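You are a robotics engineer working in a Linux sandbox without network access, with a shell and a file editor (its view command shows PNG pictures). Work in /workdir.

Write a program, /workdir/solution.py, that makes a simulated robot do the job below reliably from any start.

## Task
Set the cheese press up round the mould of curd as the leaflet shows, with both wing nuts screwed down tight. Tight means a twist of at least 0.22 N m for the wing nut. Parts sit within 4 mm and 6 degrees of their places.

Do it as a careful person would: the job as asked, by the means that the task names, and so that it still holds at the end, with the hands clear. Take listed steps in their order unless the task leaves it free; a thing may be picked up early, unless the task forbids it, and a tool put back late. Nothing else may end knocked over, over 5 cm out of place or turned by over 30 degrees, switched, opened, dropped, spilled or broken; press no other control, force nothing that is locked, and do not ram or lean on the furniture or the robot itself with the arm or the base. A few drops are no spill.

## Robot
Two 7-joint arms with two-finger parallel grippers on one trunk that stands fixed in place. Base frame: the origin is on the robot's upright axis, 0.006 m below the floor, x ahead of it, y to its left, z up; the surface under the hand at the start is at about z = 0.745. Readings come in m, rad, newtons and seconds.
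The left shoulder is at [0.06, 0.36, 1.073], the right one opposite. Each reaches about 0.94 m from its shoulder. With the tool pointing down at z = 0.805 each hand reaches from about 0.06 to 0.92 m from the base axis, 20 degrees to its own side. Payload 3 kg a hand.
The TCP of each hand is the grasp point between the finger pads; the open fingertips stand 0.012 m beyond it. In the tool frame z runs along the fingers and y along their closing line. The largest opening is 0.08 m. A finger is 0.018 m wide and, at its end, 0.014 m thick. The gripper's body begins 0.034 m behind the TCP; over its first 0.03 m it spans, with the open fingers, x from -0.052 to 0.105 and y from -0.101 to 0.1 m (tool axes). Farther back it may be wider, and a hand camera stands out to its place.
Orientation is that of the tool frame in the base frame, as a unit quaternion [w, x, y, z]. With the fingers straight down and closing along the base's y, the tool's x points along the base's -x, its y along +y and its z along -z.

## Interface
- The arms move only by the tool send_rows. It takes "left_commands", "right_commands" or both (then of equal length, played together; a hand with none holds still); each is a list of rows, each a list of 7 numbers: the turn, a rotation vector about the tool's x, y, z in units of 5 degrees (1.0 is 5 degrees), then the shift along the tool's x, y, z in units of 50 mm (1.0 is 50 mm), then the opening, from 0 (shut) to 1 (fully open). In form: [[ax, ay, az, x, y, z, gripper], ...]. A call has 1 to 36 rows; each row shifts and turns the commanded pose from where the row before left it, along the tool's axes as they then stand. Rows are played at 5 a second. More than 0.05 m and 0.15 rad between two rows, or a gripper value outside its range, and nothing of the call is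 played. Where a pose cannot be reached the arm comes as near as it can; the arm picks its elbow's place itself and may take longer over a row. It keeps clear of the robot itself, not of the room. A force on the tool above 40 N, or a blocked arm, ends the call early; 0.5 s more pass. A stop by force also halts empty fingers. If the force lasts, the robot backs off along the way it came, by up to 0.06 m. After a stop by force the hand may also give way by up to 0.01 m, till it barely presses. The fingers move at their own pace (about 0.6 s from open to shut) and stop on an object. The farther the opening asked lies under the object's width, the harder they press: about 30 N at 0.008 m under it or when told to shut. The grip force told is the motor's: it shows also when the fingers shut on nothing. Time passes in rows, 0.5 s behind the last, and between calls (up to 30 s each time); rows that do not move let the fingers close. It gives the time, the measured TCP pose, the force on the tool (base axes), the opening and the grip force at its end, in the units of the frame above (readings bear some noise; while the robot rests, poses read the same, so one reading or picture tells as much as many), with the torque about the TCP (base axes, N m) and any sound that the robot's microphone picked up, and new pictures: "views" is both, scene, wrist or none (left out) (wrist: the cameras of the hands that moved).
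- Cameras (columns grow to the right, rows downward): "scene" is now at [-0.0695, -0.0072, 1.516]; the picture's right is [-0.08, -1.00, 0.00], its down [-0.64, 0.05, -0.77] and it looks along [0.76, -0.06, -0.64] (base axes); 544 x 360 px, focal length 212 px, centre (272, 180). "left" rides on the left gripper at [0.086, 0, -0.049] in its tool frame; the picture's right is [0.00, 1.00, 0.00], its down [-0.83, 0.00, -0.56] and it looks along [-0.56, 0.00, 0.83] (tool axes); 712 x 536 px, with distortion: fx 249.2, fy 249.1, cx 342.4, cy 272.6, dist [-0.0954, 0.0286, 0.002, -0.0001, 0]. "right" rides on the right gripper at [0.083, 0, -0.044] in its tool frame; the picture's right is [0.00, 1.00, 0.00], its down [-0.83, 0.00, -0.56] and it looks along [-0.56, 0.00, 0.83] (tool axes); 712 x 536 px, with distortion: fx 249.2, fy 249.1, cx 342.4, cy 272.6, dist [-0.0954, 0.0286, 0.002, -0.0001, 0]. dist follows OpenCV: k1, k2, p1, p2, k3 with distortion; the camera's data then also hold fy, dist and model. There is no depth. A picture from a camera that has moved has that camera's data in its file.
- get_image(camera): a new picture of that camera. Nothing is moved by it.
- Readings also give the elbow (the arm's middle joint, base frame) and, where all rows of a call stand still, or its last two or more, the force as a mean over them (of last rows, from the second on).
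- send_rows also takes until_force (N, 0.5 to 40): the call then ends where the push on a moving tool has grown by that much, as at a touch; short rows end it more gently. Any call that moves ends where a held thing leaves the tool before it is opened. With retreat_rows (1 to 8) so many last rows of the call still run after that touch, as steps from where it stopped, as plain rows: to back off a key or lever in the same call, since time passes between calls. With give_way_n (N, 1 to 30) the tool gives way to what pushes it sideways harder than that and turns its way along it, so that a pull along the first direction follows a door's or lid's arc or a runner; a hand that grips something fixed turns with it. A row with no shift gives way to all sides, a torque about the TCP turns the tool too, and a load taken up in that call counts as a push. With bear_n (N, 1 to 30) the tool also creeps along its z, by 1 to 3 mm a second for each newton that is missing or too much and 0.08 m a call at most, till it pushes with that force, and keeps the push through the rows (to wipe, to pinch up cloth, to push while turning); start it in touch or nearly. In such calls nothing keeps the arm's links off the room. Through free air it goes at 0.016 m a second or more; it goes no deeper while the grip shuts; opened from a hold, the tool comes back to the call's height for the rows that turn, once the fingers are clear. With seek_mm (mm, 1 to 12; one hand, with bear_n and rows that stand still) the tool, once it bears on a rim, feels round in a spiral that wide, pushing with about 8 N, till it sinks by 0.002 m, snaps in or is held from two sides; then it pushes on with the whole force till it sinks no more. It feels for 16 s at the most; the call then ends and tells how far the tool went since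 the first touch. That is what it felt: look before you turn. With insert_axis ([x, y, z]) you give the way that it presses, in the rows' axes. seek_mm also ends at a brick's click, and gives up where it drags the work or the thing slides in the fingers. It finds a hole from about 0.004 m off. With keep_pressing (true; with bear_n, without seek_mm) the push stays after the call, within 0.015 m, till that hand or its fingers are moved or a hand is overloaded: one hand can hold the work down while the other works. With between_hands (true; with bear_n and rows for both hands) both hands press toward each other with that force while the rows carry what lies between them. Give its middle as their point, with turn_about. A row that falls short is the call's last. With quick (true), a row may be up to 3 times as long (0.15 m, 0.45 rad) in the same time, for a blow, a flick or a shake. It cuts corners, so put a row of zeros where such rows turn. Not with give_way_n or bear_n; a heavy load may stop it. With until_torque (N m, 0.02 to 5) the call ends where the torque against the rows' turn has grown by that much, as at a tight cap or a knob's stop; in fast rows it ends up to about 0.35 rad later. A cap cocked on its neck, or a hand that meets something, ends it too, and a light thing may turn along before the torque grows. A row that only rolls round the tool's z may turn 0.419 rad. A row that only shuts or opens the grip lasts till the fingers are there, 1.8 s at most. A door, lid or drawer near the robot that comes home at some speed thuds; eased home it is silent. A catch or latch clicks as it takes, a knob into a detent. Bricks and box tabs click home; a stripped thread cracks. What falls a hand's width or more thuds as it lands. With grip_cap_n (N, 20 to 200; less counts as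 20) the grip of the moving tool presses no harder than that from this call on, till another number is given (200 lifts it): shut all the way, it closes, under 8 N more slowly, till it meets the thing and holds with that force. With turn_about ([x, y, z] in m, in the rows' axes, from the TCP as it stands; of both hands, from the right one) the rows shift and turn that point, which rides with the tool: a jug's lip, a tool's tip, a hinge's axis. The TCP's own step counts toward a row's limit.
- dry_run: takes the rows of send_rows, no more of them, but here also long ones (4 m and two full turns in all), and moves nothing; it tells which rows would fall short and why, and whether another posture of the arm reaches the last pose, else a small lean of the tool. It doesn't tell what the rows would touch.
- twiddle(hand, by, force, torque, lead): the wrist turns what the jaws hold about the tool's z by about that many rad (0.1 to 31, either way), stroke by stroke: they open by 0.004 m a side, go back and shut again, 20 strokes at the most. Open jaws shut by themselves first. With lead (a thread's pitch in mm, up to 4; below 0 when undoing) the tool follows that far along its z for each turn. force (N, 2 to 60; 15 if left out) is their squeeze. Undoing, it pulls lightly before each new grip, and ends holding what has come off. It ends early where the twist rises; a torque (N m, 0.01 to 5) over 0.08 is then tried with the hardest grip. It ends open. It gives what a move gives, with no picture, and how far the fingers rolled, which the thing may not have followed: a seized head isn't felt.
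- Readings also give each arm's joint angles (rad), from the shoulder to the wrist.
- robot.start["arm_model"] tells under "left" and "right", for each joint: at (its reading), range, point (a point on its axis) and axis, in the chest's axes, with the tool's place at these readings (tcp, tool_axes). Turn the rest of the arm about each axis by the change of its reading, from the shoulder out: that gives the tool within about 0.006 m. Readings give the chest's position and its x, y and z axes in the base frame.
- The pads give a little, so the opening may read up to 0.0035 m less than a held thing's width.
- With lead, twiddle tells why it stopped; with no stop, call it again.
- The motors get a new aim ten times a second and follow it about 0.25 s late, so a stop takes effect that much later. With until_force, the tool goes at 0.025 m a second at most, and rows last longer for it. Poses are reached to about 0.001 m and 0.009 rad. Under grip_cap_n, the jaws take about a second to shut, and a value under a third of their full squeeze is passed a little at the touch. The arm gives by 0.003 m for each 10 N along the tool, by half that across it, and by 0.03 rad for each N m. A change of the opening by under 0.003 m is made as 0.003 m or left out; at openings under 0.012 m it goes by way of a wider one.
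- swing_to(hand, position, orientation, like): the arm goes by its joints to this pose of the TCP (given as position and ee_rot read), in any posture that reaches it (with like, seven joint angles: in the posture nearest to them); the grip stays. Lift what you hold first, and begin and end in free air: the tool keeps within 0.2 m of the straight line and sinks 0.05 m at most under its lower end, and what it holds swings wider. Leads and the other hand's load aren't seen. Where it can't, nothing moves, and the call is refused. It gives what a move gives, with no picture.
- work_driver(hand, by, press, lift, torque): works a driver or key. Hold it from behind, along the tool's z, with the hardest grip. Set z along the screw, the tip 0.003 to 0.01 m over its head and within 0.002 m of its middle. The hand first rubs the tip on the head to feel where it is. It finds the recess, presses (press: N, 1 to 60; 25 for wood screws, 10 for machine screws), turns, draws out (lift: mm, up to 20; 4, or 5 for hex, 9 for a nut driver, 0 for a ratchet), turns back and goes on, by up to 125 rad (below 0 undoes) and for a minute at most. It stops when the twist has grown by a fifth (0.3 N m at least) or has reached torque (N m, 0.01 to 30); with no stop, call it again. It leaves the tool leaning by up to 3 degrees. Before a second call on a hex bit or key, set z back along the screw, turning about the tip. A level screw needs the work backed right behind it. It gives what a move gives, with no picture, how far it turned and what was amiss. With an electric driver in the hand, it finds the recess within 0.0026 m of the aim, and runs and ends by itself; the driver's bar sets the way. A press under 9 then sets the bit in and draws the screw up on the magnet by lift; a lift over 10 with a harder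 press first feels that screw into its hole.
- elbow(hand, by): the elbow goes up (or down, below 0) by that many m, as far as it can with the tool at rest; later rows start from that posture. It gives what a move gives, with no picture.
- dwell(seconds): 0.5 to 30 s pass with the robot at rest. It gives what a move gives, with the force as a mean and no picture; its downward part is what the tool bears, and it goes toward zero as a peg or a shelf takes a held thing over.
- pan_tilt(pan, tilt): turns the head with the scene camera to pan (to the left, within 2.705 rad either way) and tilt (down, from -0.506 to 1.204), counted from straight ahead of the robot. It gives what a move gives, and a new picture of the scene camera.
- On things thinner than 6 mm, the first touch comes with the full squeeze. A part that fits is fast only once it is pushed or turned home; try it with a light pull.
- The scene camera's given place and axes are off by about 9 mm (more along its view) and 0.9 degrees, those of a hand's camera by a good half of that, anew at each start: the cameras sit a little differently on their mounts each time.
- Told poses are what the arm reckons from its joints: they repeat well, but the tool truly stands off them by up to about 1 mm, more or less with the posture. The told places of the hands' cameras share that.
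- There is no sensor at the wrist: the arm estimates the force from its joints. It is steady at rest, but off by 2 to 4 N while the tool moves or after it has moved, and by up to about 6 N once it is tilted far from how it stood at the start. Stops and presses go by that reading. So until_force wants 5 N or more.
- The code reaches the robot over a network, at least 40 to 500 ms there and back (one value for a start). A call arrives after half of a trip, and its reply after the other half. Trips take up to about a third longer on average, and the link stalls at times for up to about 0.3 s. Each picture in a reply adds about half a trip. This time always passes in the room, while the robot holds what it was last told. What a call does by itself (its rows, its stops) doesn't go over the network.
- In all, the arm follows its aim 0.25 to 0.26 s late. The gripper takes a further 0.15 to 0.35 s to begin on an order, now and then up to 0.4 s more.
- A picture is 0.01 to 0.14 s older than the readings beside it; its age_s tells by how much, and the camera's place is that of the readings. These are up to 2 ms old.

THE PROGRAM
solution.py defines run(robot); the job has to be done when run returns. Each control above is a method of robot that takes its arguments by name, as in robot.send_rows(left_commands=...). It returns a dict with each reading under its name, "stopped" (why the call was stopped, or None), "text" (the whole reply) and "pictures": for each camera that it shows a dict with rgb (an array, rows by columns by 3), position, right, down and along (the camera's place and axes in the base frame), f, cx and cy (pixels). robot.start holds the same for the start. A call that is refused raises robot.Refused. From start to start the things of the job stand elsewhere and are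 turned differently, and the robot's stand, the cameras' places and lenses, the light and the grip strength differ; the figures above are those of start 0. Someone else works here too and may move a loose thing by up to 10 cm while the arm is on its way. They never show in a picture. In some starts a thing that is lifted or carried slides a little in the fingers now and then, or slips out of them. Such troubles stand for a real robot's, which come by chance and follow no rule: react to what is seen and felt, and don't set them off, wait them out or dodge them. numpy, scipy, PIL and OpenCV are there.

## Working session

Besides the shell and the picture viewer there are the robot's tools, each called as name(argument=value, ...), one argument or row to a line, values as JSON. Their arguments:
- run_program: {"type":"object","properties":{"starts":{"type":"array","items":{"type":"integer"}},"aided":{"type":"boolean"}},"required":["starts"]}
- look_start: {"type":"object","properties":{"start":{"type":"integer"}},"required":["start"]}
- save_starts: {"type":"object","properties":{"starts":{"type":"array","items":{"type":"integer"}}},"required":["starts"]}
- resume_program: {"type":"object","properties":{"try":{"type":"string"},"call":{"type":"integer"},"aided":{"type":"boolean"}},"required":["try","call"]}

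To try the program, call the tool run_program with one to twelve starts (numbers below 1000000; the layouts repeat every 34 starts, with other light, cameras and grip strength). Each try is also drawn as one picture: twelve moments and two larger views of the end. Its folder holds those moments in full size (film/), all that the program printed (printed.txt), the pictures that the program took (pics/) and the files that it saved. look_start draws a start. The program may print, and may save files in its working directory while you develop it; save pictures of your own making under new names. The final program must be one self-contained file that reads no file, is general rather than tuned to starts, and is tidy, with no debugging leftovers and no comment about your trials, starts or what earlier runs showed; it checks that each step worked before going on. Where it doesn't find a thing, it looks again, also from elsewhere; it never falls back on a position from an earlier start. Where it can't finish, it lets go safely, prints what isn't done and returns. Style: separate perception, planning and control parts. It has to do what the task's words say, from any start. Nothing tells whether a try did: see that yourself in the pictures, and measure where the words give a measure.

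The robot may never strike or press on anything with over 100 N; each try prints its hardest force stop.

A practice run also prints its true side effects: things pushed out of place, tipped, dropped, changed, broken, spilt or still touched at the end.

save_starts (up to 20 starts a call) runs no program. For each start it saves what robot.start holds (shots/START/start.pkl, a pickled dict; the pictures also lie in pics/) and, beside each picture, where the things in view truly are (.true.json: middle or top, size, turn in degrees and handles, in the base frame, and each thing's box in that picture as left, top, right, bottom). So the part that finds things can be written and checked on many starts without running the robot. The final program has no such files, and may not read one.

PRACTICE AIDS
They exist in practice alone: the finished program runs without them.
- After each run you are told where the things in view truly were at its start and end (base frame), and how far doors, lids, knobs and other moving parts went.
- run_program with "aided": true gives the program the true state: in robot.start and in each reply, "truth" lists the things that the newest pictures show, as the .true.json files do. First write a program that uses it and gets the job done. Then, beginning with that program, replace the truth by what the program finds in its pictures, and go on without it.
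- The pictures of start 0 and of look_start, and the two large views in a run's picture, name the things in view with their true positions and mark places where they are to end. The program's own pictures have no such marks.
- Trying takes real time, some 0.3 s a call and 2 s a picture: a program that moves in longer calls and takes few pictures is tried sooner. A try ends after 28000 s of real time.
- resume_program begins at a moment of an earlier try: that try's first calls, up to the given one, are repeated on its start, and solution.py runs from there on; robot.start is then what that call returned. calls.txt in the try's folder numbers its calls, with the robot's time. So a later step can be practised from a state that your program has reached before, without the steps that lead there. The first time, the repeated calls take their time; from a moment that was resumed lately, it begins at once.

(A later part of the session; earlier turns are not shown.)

```bash
cd /workdir; cat src/d_scene.py
```

```text
CONVINCING = 0.55  # the evidence at which a thing counts as seen
PASSABLE = 0.45  # where it is expected


def settle(guess, views, others, slack, freedom=ON_ITS_SUPPORT, swing=0):
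    """The best fit of a thing within slack of a guess, and turned by up to swing from it.

    A small thing that stands upright may always be turned any way.
    """
    shape, pivot = guess.shape, guess.core.mean(0)
    pixel = min(norm(view.eye.p - pivot) / view.focal[0] for view in views)
    step = max(0.001, min(2 * pixel, slack / 6))
    swing = swing or (700 * slack if shape.extent > 0.1 or guess.fallen else shape.period / 2)
    guesses = [guess.at(guess.pose.turned(turn(Z, by), pivot))
               for by in span(swing, np.degrees(2 * step / shape.extent))]
    rises = span(slack, 2 * step) if freedom is UPRIGHT else [0]
    shifts = lattice(span(slack, step), span(slack, step), rises)
    return fit(search(guesses, views, shifts, others), views, freedom, others)


def best_views(thing, views, others, count=4):
    """The views that show the most of a thing from nearest."""
    def worth(view):
        return view.shows(thing.core, others).mean() / norm(view.eye.p - thing.middle)

    return sorted(views, key=worth)[-count:]


def sighting(guess, views, others, freedom):
    """The evidence for a thing near a rough guess, and that thing. One view alone isn't trusted."""
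    views = best_views(guess, views, others)
    thing = settle(guess, views, others, 0.014, freedom, 180 * guess.fallen)
    if 0.3 < evidence(thing, views, others) < 0.9:
        thing = settle(thing, views, others, 0.014, freedom)
    shown = sum(view.shows(thing.core, others).mean() > 0.15 for view in views)
    return evidence(thing, views, others) * min(shown / 2, 1), thing


def right_way_round(pusher, views, others):
    """A fallen pusher's pose as it is or end for end, whichever has the seam where it shows."""
    views = best_views(pusher, views, others, 3)
    return max(pusher.pose, pusher.pose @ Pose(PUSHER.height * Z, turn(X, 180)),
               key=lambda pose: agreement(Thing(SEAM, pose), views, others))


def apart(thing, others):
    return all(other.distance(thing.core.mean(0)) > 0.0005
               and norm(other.middle - thing.middle) > 0.012 for other in others)


class Portrait(Shape):
    """A thing's shape, with the edges that a view shows on it in place of its outline."""

    def __init__(self, thing, view):
        super().__init__(thing.shape.name, thing.shape.solids)
        points, tangents = view.edges_on(thing)
        self.edges = thing.pose.inner(points), tangents @ thing.pose.R

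    def outline(self, eye, spacing):
        return self.edges


class HoldWatch:
    """Follows how a part lies between the pads, where it may slide up or down, and swivel."""

    def __init__(self, shape, hold, view):
        """The first view is taken while the part still stands, so that its height is known."""
        tool = view.hand.pose
        held = fit(Thing(shape, tool @ hold), [view], (0.001, 0, 0, 0, 0, 0), axes=tool.R)
        self.hold = tool.inverse() @ held.pose
        # What shows on a washer is only what it mirrors.
        self.portrait = WASHER_UP_CLOSE if shape is WASHER else Portrait(held, view)
        pad = lattice([0], [0], PAD_MIDDLE + span(0.007, 0.0005))
        gaps = held.distance(tool.outer(pad)).clip(0)
        self.pinch = pad[gaps < gaps.min() + 0.001].mean(0)

    def update(self, view):
        """The hold as this view shows it; None if it is far from the last one."""
        tool, extent = view.hand.pose, self.portrait.extent
        held = Thing(self.portrait, tool @ self.hold)
        swivels = span(min(12, 1.5 / extent), min(4, 0.1 / extent))
        guesses = [held.at(tool @ self.hold.turned(turn(Y, by), self.pinch)) for by in swivels]
        options = [(agreement(held, [view]) + 0.04, held)]
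        for start in (held, search(guesses, [view], span(0.014, 0.0005)[:, None] * Z)):
            moved = fit(start, [view], (0.00005, 0.0001, 0.002, 0.2, 2, 0.2),
                        axes=axes_of(tool.R[:, 1], Z), pivot=tool.outer(self.pinch),
                        reaches=(2, 1.5, 1.5))
            doubt = 0.008 * moved.pose.angle_to(held.pose)
            options.append((agreement(moved, [view]) - doubt, moved))
        sureness, held = max(options, key=first)
        if sureness < 0.3:
            return None
        self.hold = tool.inverse() @ held.pose
        return self.hold


# What there is to find, how many of it, and how far above the table it stands; large things first.
LARGE_THINGS = [(shape, 1, 0.0) for shape in
                (BASE, LEAFLET, BOARD, TRAY, MOULD, TOP_BAR, PRESSURE_BAR, FOLLOWER, PUSHER)]
FITTINGS = [(PIN, 1, BOARD_TOP), (SPRING, 2, BOARD_TOP), (WASHER, 2, PEDESTAL_TOP),
            (NUT, 2, BOARD_TOP)]


class Scene:
    """What is known of the table and the things on it."""

    CELL = 0.004
    XS, YS = np.arange(0.44, 1.16, CELL), span(0.68, CELL)
    GRID = lattice(XS, YS, [0])

    def __init__(self, table):
        self.table, self.things = table, []
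        self.bounds = np.array([(0.5, -0.44, table), (1.0, 0.44, table)])

    def all(self, shape):
        return [thing for thing in self.things if thing.shape is shape]

    @property
    def base(self):
        return self.all(BASE)[0]

    def others(self, *excepted):
        return [thing for thing in self.things if thing not in excepted]

    def on_table(self, thing):
        return (np.clip(thing.pose.p, *self.bounds) == thing.pose.p)[:2].all()

    def spots_for(self, thing):
        """Points of the table, the nearest first; for what may roll, those by the edge last."""
        spots = lattice(self.XS[::10], self.YS[::10], [self.table])
        brink = np.maximum(self.bounds[0][0] + 0.12 - spots[:, 0], 0) * (thing.shape in FALLS)
        return spots[np.argsort(norm(spots - thing.middle) + 3 * brink)]

    def seated(self, step):
        """The part that is at this step's place, if there is one."""
        place, leeway = step.place(self.base.pose), 0.006 if step.guide is THREADS else 0.004
        for thing in self.all(step.shape):
            off = thing.pose.p - place.p
            if norm(flat(off)) < leeway and abs(off[2]) < 0.012 and thing.pose.tilt < 6:
                return thing
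        return None

    def sunk(self, thing):
        """How far a part has gone down on the way to a place of its kind; 0 if it is on none."""
        return max([0] + [self.table + step.entry - thing.lowest for step in STEPS
                          if step.shape is thing.shape
                          and norm(flat(thing.pose.p - step.place(self.base.pose).p)) < 0.015])

    def loose(self, shape):
        seated = [self.seated(step) for step in STEPS]
        return [thing for thing in self.all(shape) if thing not in seated]

    def riders(self, thing):
        """What stands on the base or on the board, and goes along with it."""
        return [other for other in self.others(thing) if thing.shape in (BASE, BOARD)
                and thing.distance(flat(other.pose.p) + (self.table + 0.004) * Z) < 0]

    def move(self, thing, pose):
        if thing.shape in (BASE, BOARD):
            pose = min(same_looks(thing.shape, pose), key=thing.pose.angle_to)
        for rider in self.riders(thing):
            rider.pose = pose @ thing.pose.inverse() @ rider.pose
        thing.pose = pose

    def heights(self, points, things):
        """The level of what lies highest over each of the points."""
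        eye = (self.table + 1000) * Z
        rays = unit(flat(points) + self.table * Z - eye)
        depth = np.min([thing.depth(eye, rays, 0) for thing in things], axis=0, initial=np.inf)
        return np.maximum(eye[2] + depth * rays[:, 2], self.table)

    def resting(self, thing, others):
        """The thing, let down and tipped till it rests on what is under it."""
        for _ in range(2):
            balance = thing.pose.outer(0.9 * thing.shape.middle)
            arms = np.c_[np.ones(len(thing.skin)), (thing.skin - balance)[:, :2]]
            gaps = thing.skin[:, 2] - self.heights(thing.skin, others)
            rise, a, b = linprog([1, 0, 0], -arms, gaps, bounds=[(-2, 2), *2 * [(-0.3, 0.3)]]).x
            thing = thing.at(thing.pose.turned(spin((b, -a, 0)), balance) + rise * Z)
        return thing.at(thing.pose @ Pose(thing.shape.skin[:, 2].min() * (not thing.fallen) * Z))

    def take_stock(self, inventory, views, holder=None, needed=CONVINCING):
        """Find what is still missing of an inventory; on the holder, if one is given.

        The base tells the table's height. Returns the names of what is not found.
        """
        for shape, count, level in inventory:
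            if len(self.all(shape)) == count:
                continue
            guesses = self.spots_like(Thing(shape, Pose()), self.GRID + (self.table + level) * Z,
                                      self.region(holder), views, self.things, 14)
            freedom = UPRIGHT if shape is BASE else ON_ITS_SUPPORT
            found = [sighting(guess, views, self.things, freedom) for guess in guesses]
            for sureness, thing in sorted(found, key=first, reverse=True):
                wanted = len(self.all(shape)) < count
                if wanted and sureness > needed and apart(thing, self.things):
                    if shape is BASE:
                        thing.pose = fit(Thing(IRONWORK, thing.pose), views, UPRIGHT).pose
                    self.add(thing)
        return [shape.name for shape, count, _ in inventory if len(self.all(shape)) < count]

    def region(self, holder):
        """The cells under the holder; without one, those round the base once that is found."""
        if holder:
            return holder.distance(self.GRID + holder.middle[2] * Z) < 0
        middle = flat(self.base.pose.p) if self.things else self.GRID.mean(0)
        return norm(self.GRID - middle) < 0.5

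    def add(self, thing):
        self.things.append(thing)
        if thing.shape is BASE:
            thing.pose = standing(thing.pose.p, wrap(thing.pose.yaw + 90, 180) - 90)
            self.table = thing.pose.p[2]
        if thing.shape in STANDS:
            self.things.append(Thing(STANDS[thing.shape], thing.pose))

    def stake_out(self):
        """Trust the table, and the room over it, only a little beyond the things that it bears."""
        skin = np.vstack([thing.skin for thing in self.things])
        self.bounds = skin.min(0) + [0.05, -0.1, 0], skin.max(0)
        self.things.append(Thing(FENCE, Pose((0.8, skin[:, 1].min() - 0.24, self.table))))

    def refresh(self, views, lost):
        """Check on all in plain view, and look for a lost thing. Returns whether that is found."""
        if lost is not self.base:
            self.relocate(self.base, views, lost)
        for thing in self.others(lost, self.base):
            others = self.others(thing, lost)
            plain = [view for view in views if view.shows_plainly(thing, others)]
            if (thing.shape.mark.colour and thing in self.loose(thing.shape) and len(plain) > 1
                    and evidence(thing, best_views(thing, plain, others), others) < CONVINCING):
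                self.relocate(thing, views, lost)
        return self.relocate(lost, views, lost)

    def relocate(self, thing, views, lost):
        """Move a thing to where the views show it, if they do. Returns whether they do."""
        riders = self.riders(thing)
        others = self.others(thing, lost, *riders)
        twins = [other for other in others if other.shape is thing.shape]
        radius, needed = (1.0, CONVINCING) if thing is lost else (0.12, CONVINCING + 0.2)
        best = None
        for guess in self.whereabouts(thing, views, others, radius):
            freedom = ASKEW if guess.pose.tilt > 2 else ON_ITS_SUPPORT
            riding = [rider.at(guess.pose @ thing.pose.inverse() @ rider.pose) for rider in riders]
            sureness, seen = sighting(guess, views, others + riding, freedom)
            sureness -= 0.3 * norm(flat(seen.middle - thing.middle)) + 0.05 * (freedom is ASKEW)
            if sureness > needed and apart(seen, twins):
                needed, best = sureness, seen
        if best:
            two_ended = best.shape is PUSHER and best.fallen
            self.move(thing, right_way_round(best, views, others) if two_ended else best.pose)
        return bool(best)

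    def whereabouts(self, thing, views, others, radius):
        """Guesses at how a thing lies that may have been moved or dropped."""
        yield thing
        for step in STEPS:
            if step.shape is thing.shape and not self.seated(step):
                yield thing.at(step.place(self.base.pose))
        ground = self.GRID + self.heights(self.GRID, others)[:, None] * Z
        wanted = norm(self.GRID - flat(thing.middle)) < radius
        spots = [thing]
        for attitude in (np.eye(3), *FALLS.get(thing.shape, ())):
            spots += self.spots_like(posed(thing.shape, attitude), ground, wanted, views, others, 6)
        for spot in spots:
            ways = {}
            for shift in lattice([-0.01, 0.01, 0], [-0.01, 0.01, 0], [0]):
                rested = self.resting(spot.at(spot.pose + shift), others)
                height = rested.middle[2] - self.table
                ways[round(height / 0.003)] = rested.at(rested.pose + -shift)
            yield from ways.values()

    def colour_map(self, shape, points, height, views, others):
        """How much the points, that high over the ground, have the colour of a shape."""
        total, seen = np.zeros(len(points)), np.zeros(len(points))
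        for view in views:
            shown = view.shows(points, others)
            sight = points[shown] - view.eye.p
            behind = points[shown] - sight * height / np.minimum(sight[:, 2:], -0.01)
            like = view.likeness(points[shown], shape.mark.colour).clip(0, 0.6)
            if shape is NUT:  # brass may have much the same tint as wood
                like *= sample(view.oddness, view.project(points[shown]))
            total[shown] += like * np.where(view.shows(behind, others), 1, 0.5)
            seen[shown] += 1
        return total / (seen + 0.5)

    def spots_like(self, model, ground, wanted, views, others, count):
        """Where, on the wanted cells of the ground, colour suggests a thing like the model."""
        mark = model.pose.outer(model.shape.mark.skin(0.01))
        height, like = mark[:, 2].mean(), np.zeros((len(self.XS), len(self.YS)), np.float32)
        like[wanted.reshape(like.shape)] = self.colour_map(
            model.shape, ground[wanted] + height * Z, height, views, others)
        half, found = int(norm(mark[:, :2]).max() / self.CELL) + 6, []
        period = 180 if model.fallen else model.shape.period or 1
        for yaw in np.arange(0, period, min(30, 180 / half)):
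            corners = (mark @ turn(Z, yaw).T)[:, 1::-1] / self.CELL + half
            inside = np.zeros((2 * half + 1, 2 * half + 1), np.float32)
            cv2.fillConvexPoly(inside, cv2.convexHull(np.round(corners).astype(np.int32)), 1)
            around = cv2.dilate(inside, np.ones((7, 7))) - inside
            score = cv2.filter2D(like, -1, inside / inside.sum() - 0.7 * around / around.sum())
            peaks = np.flatnonzero((score == cv2.dilate(score, np.ones((7, 7)))) & (score > 0.015))
            found += [(score.flat[i], ground[i], yaw) for i in peaks]
        chosen = []
        for _, point, yaw in sorted(found, key=first, reverse=True):
            if len(chosen) < count and all(norm(point - pose.p) > 0.02 for pose in chosen):
                chosen.append(standing(point, yaw))
        return [model.at(pose @ model.pose) for pose in chosen]
```

```bash
cd /workdir; cat src/b_shapes.py; cat dev/why.py dev/wfind.py dev/ed.py
```

```text
# =====================================================================================
# The shapes of the things
# =====================================================================================

ROD_X = 0.088
ROD_TOP = 0.246
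BASE_TOP = 0.030
NUT_DOWN = 0.2315  # the level of a nut that meets its washer
PITCH = 0.00125
BOARD_TOP = 0.008
PEDESTAL_TOP = 0.018
PAD_MIDDLE = 0.005  # beyond the TCP


def bar_shape(name, height, colour, holes):
    return Shape(name, [Box((0.2196, 0.0356, height - 0.0004), (0, 0, height / 2), colour)],
                 [((x, 0, height), 0.005 if x else 0.0045) for x in holes], period=180)


THREADS = Shape("threads", [Cylinder(0.0038, ROD_TOP - 0.014, ROD_TOP - 0.0008, "steel", x=x)
                            for x in (-ROD_X, ROD_X)],
                [((x, 0, ROD_TOP), 0.0031) for x in (-ROD_X, ROD_X)], period=180)
CENTRE_HOLE = Shape("centre hole", [Box((0.12, 0.0356, 0.0156), (0, 0, 0.2203), "walnut")],
                    [((0, 0, 0.2283), 0.0045)], period=180)
IRONWORK = Shape("rods and ring",
                 [*THREADS.solids,
                  *(Cylinder(radius, BASE_TOP, top, "steel", x=x) for x in (-ROD_X, ROD_X)
                    for radius, top in ((0.004, ROD_TOP - 0.021), (0.008, BASE_TOP + 0.0015)))],
                 [*THREADS.rings, ((0, 0, 0.036), 0.0675)], period=180)
BASE = Shape("press base",
             [Box((0.238, 0.148, 0.0278), (0, 0, BASE_TOP / 2), "wood"), *IRONWORK.solids],
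             IRONWORK.rings, period=180, crispness=0.65)
BOARD = Shape("fittings board", [Box((0.199, 0.199, 0.0074), (0, 0, BOARD_TOP / 2), "oak")],
              period=90)
LEAFLET = Shape("leaflet", [Box((0.42, 0.002, 0.297), (0, -0.028, 0.1325), "white",
                                turn(X, -27))],
                period=360, mark=Box((0.42, 0.02, 0.01), (0, -0.085, 0.005), "white"))
TRAY = Shape("whey tray", [Cylinder(0.0619, 0.001, 0.0235, "blue")], [((0, 0, 0.0235), 0.0581)])
MOULD = Shape("cheese mould", [Cylinder(0.045, 0.001, 0.0795, "cream")], [((0, 0, 0.0795), 0.0414)])
FOLLOWER = Shape("follower disc", [Cylinder(0.0401, 0.0005, 0.0095, "orange"),
                                   Cylinder(0.0108, 0.0095, 0.0308, "orange")])
PUSHER = Shape("pusher block", [Cylinder(0.020, 0, 0.0594, "wood")], [((0, 0, 0), 0.0125)])
SEAM = Shape("pusher's seam", [Cylinder(0.0185, 0, 0.0594)], [((0, 0, 0.0243), 0.020)])
PRESSURE_BAR = bar_shape("pressure bar", 0.018, "wood", (-ROD_X, ROD_X))
TOP_BAR = bar_shape("top bar", 0.016, "walnut", (-ROD_X, 0, ROD_X))
BARS = (PRESSURE_BAR, TOP_BAR)
SPRING = Shape("press spring", [Cylinder(0.0099, 0.0022, 0.0387, "green")],
               [((0, 0, level), 0.0063) for level in (0.0022, 0.0387)], crispness=0.66)
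WASHER = Shape("steel washer", [Cylinder(0.0119, 0.0023, 0.0027, "steel")],
               [((0, 0, 0.0027), 0.0046)])
WASHER_UP_CLOSE = Shape("washer with its rim", [Cylinder(0.0119, 0.0002, 0.0027, "steel")],
                        WASHER.rings)
WING = np.array([(8.3, 4.2), (18.4, 9.5), (19.3, 18.6), (17.5, 21.4), (13.0, 21.7), (9.8, 18.7),
                 (7.2, 11.1)]) / 1000
NUT = Shape("wing nut", [Cylinder(0.0088, 0.0003, 0.0108, "brass"),
                         *(Plate(WING * [side, 1], 0.0037, "brass") for side in (-1, 1))],
            [((0, 0, 0.0108), 0.0047)], period=180, crispness=0.52)
PIN = Shape("gauge pin", [Cylinder(0.0079, 0.0683, 0.0817, "red"),
                          Cylinder(0.0035, 0, 0.068, "brass")], crispness=0.42)
FENCE = Shape("end of the known room", [Box((0.8, 0.2, 1.0), (0, -0.1, 0.5))])
SWEEP = Shape("room for a hand that turns a nut", [Cylinder(0.17, 0.02, 0.6)])
STANDS = {PIN: Shape("socket", [Cylinder(0.010, 0, 0.026)]),
          SPRING: Shape("peg", [Cylinder(0.004, 0, 0.026)]),
          WASHER: Shape("pedestal", [Cylinder(0.007, -0.010, -0.001), Cylinder(0.002, 0, 0.005)])}

# The attitudes in which a part may come to rest when it has fallen over.
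ON_ITS_SIDE = turn(X, 90)
FALLS = {**dict.fromkeys((MOULD, PUSHER, SPRING, PIN), [ON_ITS_SIDE]),
         NUT: [turn(X, 126), *(ON_ITS_SIDE @ turn(Z, roll) for roll in (-20, 0, 20))]}


@dataclass(frozen=True)
class Step:
    """A part's place in the press."""

    shape: Shape
    x: float  # along the base
    level: float  # of the part's foot above the table
    entry: float  # the level from which it has to be let straight down
    guide: Shape = IRONWORK  # the thing that it is aimed by
    guide_level: float = 0.0

    def place(self, base_pose):
        return base_pose @ Pose((self.x, 0, self.level))


def on_both_rods(shape, level):
    return [Step(shape, x, level, ROD_TOP, THREADS) for x in (-ROD_X, ROD_X)]


STEPS = [Step(TRAY, 0, 0.031, 0.039),
         Step(MOULD, 0, 0.035, 0.055),
         Step(FOLLOWER, 0, 0.085, 0.115, MOULD, 0.035),
         Step(PUSHER, 0, 0.095, 0.117, FOLLOWER, 0.085),
         Step(PRESSURE_BAR, 0, 0.155, ROD_TOP, THREADS),
         *on_both_rods(SPRING, 0.173),
         Step(TOP_BAR, 0, 0.213, ROD_TOP, THREADS),
         *on_both_rods(WASHER, 0.229),
         *on_both_rods(NUT, 0.239),
         Step(PIN, 0, 0.173, 0.229, CENTRE_HOLE)]


from rv import *
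def setup(r,i,sh,near=None):
    R=Run(r); sc=R.scene(i); st=list(R.D['states'].values())[0]['start']; ch=S.Pose(st['chest position'],np.array(st['chest axes']).T)
    P=S.Planner(sc,[S.Limb(s,ch.outer(st['arm_model'][n]['point'][0])) for n,s in (('left',1),('right',-1))])
    p=R.view(near or i).hand.pose.p; t=min(of(sc.things,sh),key=lambda t:S.norm(S.flat(t.pose.p-p))); step=next(s for s in S.STEPS if s.shape is sh)
    return sc,P,t,S.Seat(step.place(sc.base.pose),step.entry-step.level)
def why(sc,P,t,ways):
    o=[]
    for l,s in [x for h in ways for x in P.styles(h)]:
        for f in S.facings(t):
            g=S.replace(s,facing=f); p=g.on(t); st=max(l.strain(p),l.strain(p+.05*S.Z)); oth=sc.others(t)
            b=min((S.clearance(l.body(p),[x],sc.table),x.shape.name) for x in oth); fi=min((S.clearance(S.carried(p,S.finger_beads(g.rules.gap)),[x]),x.shape.name) for x in oth)
            o.append((min(b[0]-.002,fi[0]-.001)-.01*(st>=100),'RL'[l.side>0],g.lean,g.rules.level,g.rules.roll,'tw %.0f roll %.0f st %.0f'%(S.twist_of(p),l.roll(p),st),round(1000*b[0]),b[1],round(1000*fi[0]),fi[1]))
    for x in sorted(o,reverse=True)[:6]: print(x[1:])
from rv import *
out=[]
for r,a,q in (('032_start450',122,(.682,-.22)),('032_start455',95,(.652,-.19)),('032_start460',134,(.711,-.229))):
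    R=Run(r); sc=R.scene(a); t=max(sc.all(S.WASHER),key=lambda t:t.pose.p[2]); V=[R.view(i) for i in range(a,a+16)]; oth=sc.others(t); true=t.at(S.standing([*q,sc.table]))
    for W in (V[:10],V):
        ground=sc.GRID+sc.heights(sc.GRID,oth)[:,None]*S.Z
        sp=sc.spots_like(S.posed(S.WASHER,np.eye(3)),ground,S.norm(sc.GRID-S.flat(t.middle))<1,W,oth,30)
        print(r,[i for i,s in enumerate(sp) if S.norm(s.pose.p-true.pose.p)<.015],'%.2f'%S.sighting(true,W,oth,S.ON_ITS_SUPPORT)[0],[s.pose.p[:2] for s in sp[:4]])
    print('  ',['%.1f/%.1f'%(v.shows(true.core,oth).mean(),v.likeness(true.core,'steel').mean()) for v in V])
    out+=[draw(v,[true],[],2,crop=(100,80)) for v in S.best_views(true,V,oth,6)]
mont(out,6)
def sub(f,a,b):
    f=_f(f); s=open(f).read(); assert s.count(a)==1,(f,a,s.count(a)); open(f,'w').write(s.replace(a,b))
def between(f,a,b,new):
    f=_f(f); s=open(f).read(); assert s.count(a)==1,(f,a,s.count(a)); i=s.index(a); j=s.index(b,i+1) if b else len(s); open(f,'w').write(s[:i]+new+s[j:])
import glob
def _f(f): return f if '/' in f else glob.glob('/workdir/src/'+f+'_*')[0]
```

```bash
cd /workdir; cat src/c_vision.py
```

```text
# =====================================================================================
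# Perception
# =====================================================================================

ROUGH_TABLE = 0.74  # the table's height, to within some 0.015

# Tints against the grey table top in the same picture, and their spreads.
COLOURS = {
    "table": ((-0.05, 0.0, 0.0), (0.22, 0.04, 0.045)),
    "wood": ((0.15, 0.25, 0.38), (0.50, 0.12, 0.21)),
    "oak": ((-0.05, 0.33, 0.53), (0.45, 0.13, 0.26)),
    "walnut": ((-0.55, 0.31, 0.22), (0.38, 0.15, 0.15)),
    "white": ((0.52, 0.06, 0.08), (0.30, 0.08, 0.09)),
    "cream": ((0.20, 0.07, 0.17), (0.45, 0.08, 0.15)),
    "blue": ((-0.28, -0.29, -0.36), (0.65, 0.22, 0.19)),
    "orange": ((0.0, 0.60, 0.78), (0.50, 0.22, 0.50)),
    "green": ((-0.54, -0.58, 0.49), (0.70, 0.32, 0.24)),
    "steel": ((0.33, 0.05, 0.04), (0.55, 0.11, 0.12)),
    "brass": ((-0.33, 0.34, 1.05), (0.70, 0.21, 0.40)),
    "red": ((-0.25, 0.95, 0.15), (0.45, 0.32, 0.38)),
}


def resemblance(tints, colour):
    mean, spread = COLOURS[colour]
    return np.exp(-0.5 * norm((tints - mean) / spread) ** 2)


def sample(image, pixels):
    """The image's values at any array of pixel places."""
    places = pixels.reshape(-1, 2).astype(np.float32)
    padded = np.pad(places, ((0, 1024 - len(places) % 1024), (0, 0))).reshape(-1, 1024, 2)
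    values = cv2.remap(image, padded, None, cv2.INTER_LINEAR, borderMode=cv2.BORDER_REPLICATE)
    tail = image.shape[2:]
    return values.reshape(-1, *tail)[:len(places)].reshape(*pixels.shape[:-1], *tail)


def blurred(image, sigma):
    return cv2.GaussianBlur(image, (0, 0), sigma)


def tints_of(rgb):
    """A picture's brightness, red over green, and green over blue, as logarithms."""
    mixing = np.array([[1 / 3, 1, 0], [1 / 3, -1, 1], [1 / 3, 0, -1]], np.float32)
    return np.log(blurred(rgb.astype(np.float32), 0.8) + 10) @ mixing


def hand_shape(gap):
    """What a hand hides from its own camera."""
    solids = [Box((0.044, 0.21, 0.08), (0, 0, -0.073))]
    for side in (-1, 1):
        solids += [Box((0.018, 0.0145, 0.019), (0, side * (gap / 2 + 0.0072), 0.003)),
                   Box((0.021, 0.009, 0.044), (0, side * (gap / 2 + 0.0193), -0.021),
                       R=turn(X, 30 * side))]
    return Shape("hand", solids)


@dataclass
class Mount:
    """What is peculiar to a hand's camera."""

    error: Pose  # how it truly sits, in the frame that the robot tells for it
    grey: np.ndarray = None  # the tint that it gives the table
    place: Pose = None  # of that told frame on the tool


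class View:
    """A picture of a hand's camera, with the pose and the opening of that hand."""

    def __init__(self, picture, mount, tool, gap):
        self.picture, self.mount = picture, mount
        axes = np.array([picture["right"], picture["down"], picture["along"]]).T
        self.told = Pose(picture["position"], spin(rotvec(axes)))
        self.hand = Thing(hand_shape(gap),
                          self.told @ mount.place.inverse() if mount.place else tool)
        self.focal = np.array([picture["f"], picture.get("fy", picture["f"])])
        self.centre = np.array([picture["cx"], picture["cy"]])
        self.lens = np.array(picture.get("dist", np.zeros(5)))
        self.size = np.array(picture["rgb"].shape[1::-1])
        self.load = None  # what the hand holds, where that hides things

    @property
    def eye(self):
        return self.told @ self.mount.error

    @cached_property
    def light(self):
        return blurred((self.picture["rgb"].astype(np.float32) / 255) ** 1.5, 0.7)

    @cached_property
    def tints(self):
        return tints_of(self.picture["rgb"])

    @cached_property
    def oddness(self):
        """From 0 to 1: how much each pixel stands out from its surroundings."""
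        around = tints_of(cv2.medianBlur(self.picture["rgb"].astype(np.uint8), 61))
        return 1 - np.exp(-0.5 * norm((self.tints - around) / (0.25, 0.08, 0.14)) ** 2)

    def table_tints(self):
        points = lattice(0.78 + span(0.24, 0.025), span(0.55, 0.025), [ROUGH_TABLE])
        return sample(self.tints, self.project(points[self.shows(points)]))

    @cached_property
    def grey(self):
        """The table's tint in this picture, whose exposure differs a little from the others'."""
        seen = np.vstack([self.table_tints(), np.tile(self.mount.grey, (15, 1))])
        return np.median(seen[norm((seen - self.mount.grey) / COLOURS["table"][1]) < 1.5], axis=0)

    @cached_property
    def grain(self):
        """For each pixel, the doubled direction across an edge there; near zero with no edge."""
        logs = blurred(np.log(self.light + 0.02), 0.8)
        gx, gy = (cv2.Sobel(logs, -1, *order, scale=1 / 8) for order in ((1, 0), (0, 1)))
        xx, xy, yy = ((a * b).sum(-1) for a, b in ((gx, gx), (gx, gy), (gy, gy)))
        return blurred(np.dstack([xx - yy, 2 * xy]) / (xx + yy + 0.005)[..., None], 0.8)

    def project(self, points):
        """Pixel places; points behind the camera go far outside the picture."""
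        q = self.eye.inner(points)
        x, y = (np.clip(q[..., i] / np.maximum(q[..., 2], 1e-6), -3, 3) for i in (0, 1))
        k1, k2, p1, p2, k3 = self.lens
        r = x * x + y * y
        stretch = 1 + r * (k1 + r * (k2 + r * k3)) + 2 * (p1 * y + p2 * x)
        return np.stack([x * stretch + p2 * r, y * stretch + p1 * r], -1) * self.focal + self.centre

    def rays(self, pixels):
        """Directions in the camera's own axes."""
        plain = ((pixels - self.centre) / self.focal)[:, None]
        plain = cv2.undistortPointsIter(plain, np.eye(3), self.lens, None, None, (3, 40, 1e-9))
        return unit(np.c_[plain[:, 0], np.ones(len(plain))])

    def shows(self, points, things=()):
        """Which of the points are in the picture, and hidden neither by the hand nor by things."""
        eye = self.eye.p
        shown = (abs(self.project(points) - self.size / 2) < self.size / 2 - 6).all(-1)
        sight = unit(points - eye)
        for thing in filter(None, (self.hand, self.load, *things)):
            to = thing.middle - eye
            near = shown & (to @ to - (sight @ to) ** 2 < thing.shape.extent ** 2)
            if near.any():
                shown[near] = ~(thing.hides(eye, points[near], 0.0008, 0.98, coloured=False)
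                                | thing.hides(eye, points[near], -0.0005, 0.98, coloured=True))
        return shown

    def shows_plainly(self, thing, others):
        near = norm(self.eye.p - thing.middle) < min(20 * thing.shape.extent, 0.5)
        return near and self.shows(thing.core, others).mean() > 0.7

    def across(self, points, tangents):
        """The pixel places of edge points, and the directions across the edges there."""
        pixels = self.project(points)
        return pixels, unit(self.project(points + 1e-4 * tangents) - pixels)[:, ::-1] * [1, -1]

    def outline(self, thing, others=(), pixels=4):
        """Points and tangents of the thing's edges that should show."""
        eye = thing.pose.inner(self.eye.p)
        points, tangents = thing.shape.outline(eye, pixels * norm(eye) / self.focal[0])
        points, tangents = thing.pose.outer(points), tangents @ thing.pose.R.T
        shown = self.shows(points, others)
        return points[shown], tangents[shown]

    def nearest_edges(self, points, tangents, reach):
        """For each edge point: the edge in the picture within reach, its normal, its clarity."""
        pixels, normals = self.across(points, tangents)
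        steps = span(reach + 1, 0.5)
        light = sample(self.light, pixels[:, None] + steps[:, None] * normals[:, None])
        slope = norm((light[:, 2:] - light[:, :-2]) / (light.mean(1, keepdims=True) + 0.02))
        before, here, after, steps = slope[:, :-2], slope[:, 1:-1], slope[:, 2:], steps[2:-2]
        peaks = here * (here >= before) * (here > after)
        best = (np.sqrt(peaks) * (1 - 0.5 * (steps / reach) ** 2)).argmax(1)
        at = np.arange(len(best)), best
        offset = 0.25 * (after - before)[at] / np.maximum((2 * here - before - after)[at], 1e-6)
        found = pixels + (steps[best] + offset.clip(-0.5, 0.5))[:, None] * normals
        return found, normals, np.clip((peaks[at] - 0.03) / 0.12, 0, 1)

    def edges_on(self, thing, count=700):
        """Points and tangents of the edges that the picture shows on a thing."""
        pixels = np.argwhere(norm(self.grain) > 0.45)[:, ::-1]
        points, tangents = self.cast(pixels, thing)
        some = slice(None, None, len(points) // count + 1)
        pixels, _, clarity = self.nearest_edges(points[some], tangents[some], 1.5)
        return self.cast(pixels[clarity > 0.5], thing)

    def cast(self, pixels, thing):
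        """The points of a thing that these pixels show, and the way that the grain runs there."""
        eye, rays = self.eye, self.rays(pixels) @ self.eye.R.T
        depth = thing.depth(eye.p, rays, 0.0008)
        hit = depth < self.hand.depth(eye.p, rays, 0.002)
        across = np.arctan2(*sample(self.grain, pixels[hit]).T[::-1]) / 2
        along = np.stack([-np.sin(across), np.cos(across)], -1)
        return (eye.p + (depth[hit, None] + 0.0008) * rays[hit],
                unit(self.rays(pixels[hit] + along) @ eye.R.T - rays[hit]))

    def likeness(self, points, colour):
        """From 0 to 1: how like that colour the points look."""
        tints = sample(self.tints, self.project(points)) - self.grey
        bare = 0 if colour == "steel" else resemblance(tints, "table")
        return resemblance(tints, colour) * (1 - bare)


# Edges of a finger, in mm: along the tool's x, outwards from the pad's face, along the tool's z.
FINGER_EDGES = np.array([
    [(8.7, 1.0, 9.6), (8.7, 9.4, 9.6)], [(8.7, 9.4, 9.6), (8.7, 14.2, 9.6)],
    [(8.7, 14.2, 9.6), (8.7, 14.3, -4.0)], [(8.7, 9.4, 9.6), (8.7, 9.5, -8.4)],
    [(8.7, 7.5, -6.5), (-8.7, 7.7, -6.4)], [(-8.7, 7.0, -5.9), (-8.7, 0.5, -5.7)],
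    [(8.7, 14.3, -4.0), (10.4, 26.6, -25.1)], [(-8.7, 7.7, -6.4), (-10.3, 17.1, -22.3)],
]) / 1000


def matched_rays(views):
    """For each pair of views, the rays to features of the room that both show."""
    features = []
    for view in views:
        grey = cv2.cvtColor(view.picture["rgb"], cv2.COLOR_RGB2GRAY)
        above_fingers = int(view.project(view.hand.pose.outer((0, 0, 0.024)))[1])
        keys, marks = cv2.SIFT_create(contrastThreshold=0.015).detectAndCompute(
            grey[:above_fingers], None)
        if len(keys) > 10:
            features.append((view, view.rays(np.array([key.pt for key in keys]) - 0.25),
                             np.sqrt(marks / marks.sum(1, keepdims=True))))
    for (a, rays_a, marks_a), (b, rays_b, marks_b) in itertools.combinations(features, 2):
        pairs = np.array([(best.queryIdx, best.trainIdx)
                          for best, second in cv2.BFMatcher().knnMatch(marks_a, marks_b, k=2)
                          if best.distance < 0.8 * second.distance])
        if len(pairs) > 5 and norm(a.told.p - b.told.p) > 0.03:
            yield a, b, rays_a[pairs[:, 0]], rays_b[pairs[:, 1]]


def commonest_tint(views):
    seen = np.vstack([view.table_tints() for view in views])[::len(views)]
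    company = norm((seen[:, None] - seen) / COLOURS["table"][1]) < 1
    return np.median(seen[company[company.sum(1).argmax()]], axis=0)


def calibrate(views):
    """Find how a camera sits, from views with the hand wide open. Returns how well it fits.

    Rays to the same feature have to meet, and the fingers have to show where they are.
    """
    mount, matches = views[0].mount, list(matched_rays(views))
    mount.grey = commonest_tint(views)
    mean = np.mean([view.picture["rgb"] for view in views], axis=0)
    places = [view.hand.pose.inverse() @ view.told for view in views]
    mount.place = Pose(np.mean([place.p for place in places], axis=0),
                       Rotation.from_matrix([place.R for place in places]).mean().as_matrix())
    still = View({**views[0].picture, "rgb": mean}, mount, Pose(), 0.08)
    still.told = mount.place
    points, tangents = joined([segment(*((edge + [0, 0.04, 0]) * [1, side, 1]), 0.0015, 0.15)
                               for edge in FINGER_EDGES for side in (-1, 1)])

    def ray_gaps(error):
        mount.error, gaps = Pose(error[:3], spin(error[3:])), [np.zeros(1)]
        for a, b, rays_a, rays_b in matches:
            rays_a, rays_b, line = rays_a @ a.eye.R.T, rays_b @ b.eye.R.T, b.eye.p - a.eye.p
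            plane_a, plane_b = np.cross(line, rays_a), np.cross(line, rays_b)
            gaps.append((plane_a * rays_b).sum(1) / np.hypot(norm(plane_a), norm(plane_b)))
        return np.concatenate(gaps) * still.focal[0]

    def solve(error, limit, reach=None):
        good = abs(ray_gaps(error)) < limit
        found, normals, clarity = still.nearest_edges(points, tangents, reach or 1)

        def misfit(trial):
            gaps = ray_gaps(trial)[good]
            edges = ((still.project(points) - found) * normals).sum(1) * clarity * bool(reach)
            return np.r_[gaps, 0.5 * edges, trial / 0.05]

        return least_squares(misfit, error, loss="cauchy", f_scale=limit / 4, x_scale=0.01).x

    error = solve(solve(np.zeros(6), 12), 4)
    mount.error = Pose(R=spin(error[3:]))
    shifts = lattice(span(0.012, 0.0008), span(0.012, 0.0008), span(0.024, 0.0012))
    error[:3] = shifts[edge_votes(still, points, tangents, -shifts @ still.told.R.T).argmax()]
    for reach in (4, 2, 1.5):
        error = solve(error, 2, reach)
    mount.error = Pose(error[:3], spin(error[3:]))
    return edge_votes(still, points, tangents, np.zeros((1, 3)))[0] / len(points)


def edge_votes(view, points, tangents, shifts):
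    """For each shift, about how many of the edge points then lie on edges of their direction."""
    nx, ny = view.across(points, tangents)[1].T
    doubled = np.stack([nx * nx - ny * ny, 2 * nx * ny], -1)
    batches = np.array_split(shifts, len(shifts) // 2000 + 1)
    return np.concatenate([(sample(view.grain, view.project(points + batch[:, None])) * doubled)
                           .sum((1, 2)) for batch in batches])


def search(guesses, views, shifts, others=()):
    """Of the guessed things, each shifted in all the given ways, the one whose edges fit best."""
    results = []
    for guess in guesses:
        outlines = [view.outline(guess, others, 6) for view in views]
        votes = sum(edge_votes(view, *outline, shifts) for view, outline in zip(views, outlines))
        votes /= sum(len(points) for points, _ in outlines) + 10
        results.append((votes.max(), guess.at(guess.pose + shifts[votes.argmax()])))
    return max(results, key=first)[1]


# How far a fit may shift a thing (m) and turn it (degrees), along and about three axes.
ON_ITS_SUPPORT = (0.01, 0.01, 0, 0, 0, 10)
ABOUT_LEVEL = (0.01, 0.01, 0.0003, 0, 0, 10)
UPRIGHT = (0.01, 0.01, 0.005, 0, 0, 10)
ASKEW = (0.01, 0.01, 0.0007, 3, 3, 10)
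PLAY = {IRONWORK: (0.001, 0.001, 0, 0, 0, 0.3), THREADS: (0.0004, 0.0004, 0.0002, 0, 0, 0.1),
        CENTRE_HOLE: (0.001, 0.001, 0.0004, 0, 0, 0.3)}


def fit(thing, views, freedom, others=(), axes=np.eye(3), pivot=None, reaches=(4, 3, 2, 1.5, 1.5)):
    """The thing, moved so that its edges lie on those in the views."""
    scale = np.r_[freedom[:3], np.radians(freedom[3:])]
    pivot = thing.middle if pivot is None else pivot
    change, moved = np.zeros(6), thing
    for reach in reaches:
        rows = []
        for view in views:
            points, tangents = view.outline(moved, others, 3)
            found, normals, clarity = view.nearest_edges(points, tangents, reach)
            pixels = view.project(points)
            nudges = [*axes.T, *(np.cross(axis, points - pivot) for axis in axes.T)]
            effects = [((view.project(points + 1e-5 * nudge) - pixels) * normals).sum(1) / 1e-5
                       for nudge in nudges]
            gaps = ((found - pixels) * normals).sum(1)
            rows.append((np.transpose(effects) * scale, gaps, clarity))
        effects, gaps, clarity = joined(rows)
        step = np.zeros(6)
        for tolerance in reach * np.array([1, 0.5, 0.35, 0.35]):
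            weighted = effects.T * clarity / (1 + ((gaps - effects @ step) / tolerance) ** 2)
            step = np.linalg.solve(weighted @ effects + np.eye(6), weighted @ gaps - change)
        change += step
        shift, twist = (change * scale).reshape(2, 3) @ axes.T
        moved = thing.at(thing.pose.turned(spin(twist), pivot) + shift)
    return moved


def agreement(thing, views, others=()):
    """About the share of the thing's outline that lies on edges in the views."""
    outlines = [view.outline(thing, others) for view in views]
    votes = sum(edge_votes(view, *outline, np.zeros((1, 3)))[0]
                for view, outline in zip(views, outlines))
    return max(votes, 0) / (4 + sum(len(points) for points, _ in outlines))


def evidence(thing, views, others=()):
    """How well edges and colour bear out that the thing is there: about 1 if it is."""
    core, mark = thing.core, thing.shape.mark
    likes = [view.likeness(core[view.shows(core, others)], mark.colour) for view in views]
    colour = np.interp(np.concatenate([[0.2], *likes]).mean(), [0, 0.25, 0.7], [0, 0.9, 1.05])
    return agreement(thing, views, others) / thing.shape.crispness * colour
```

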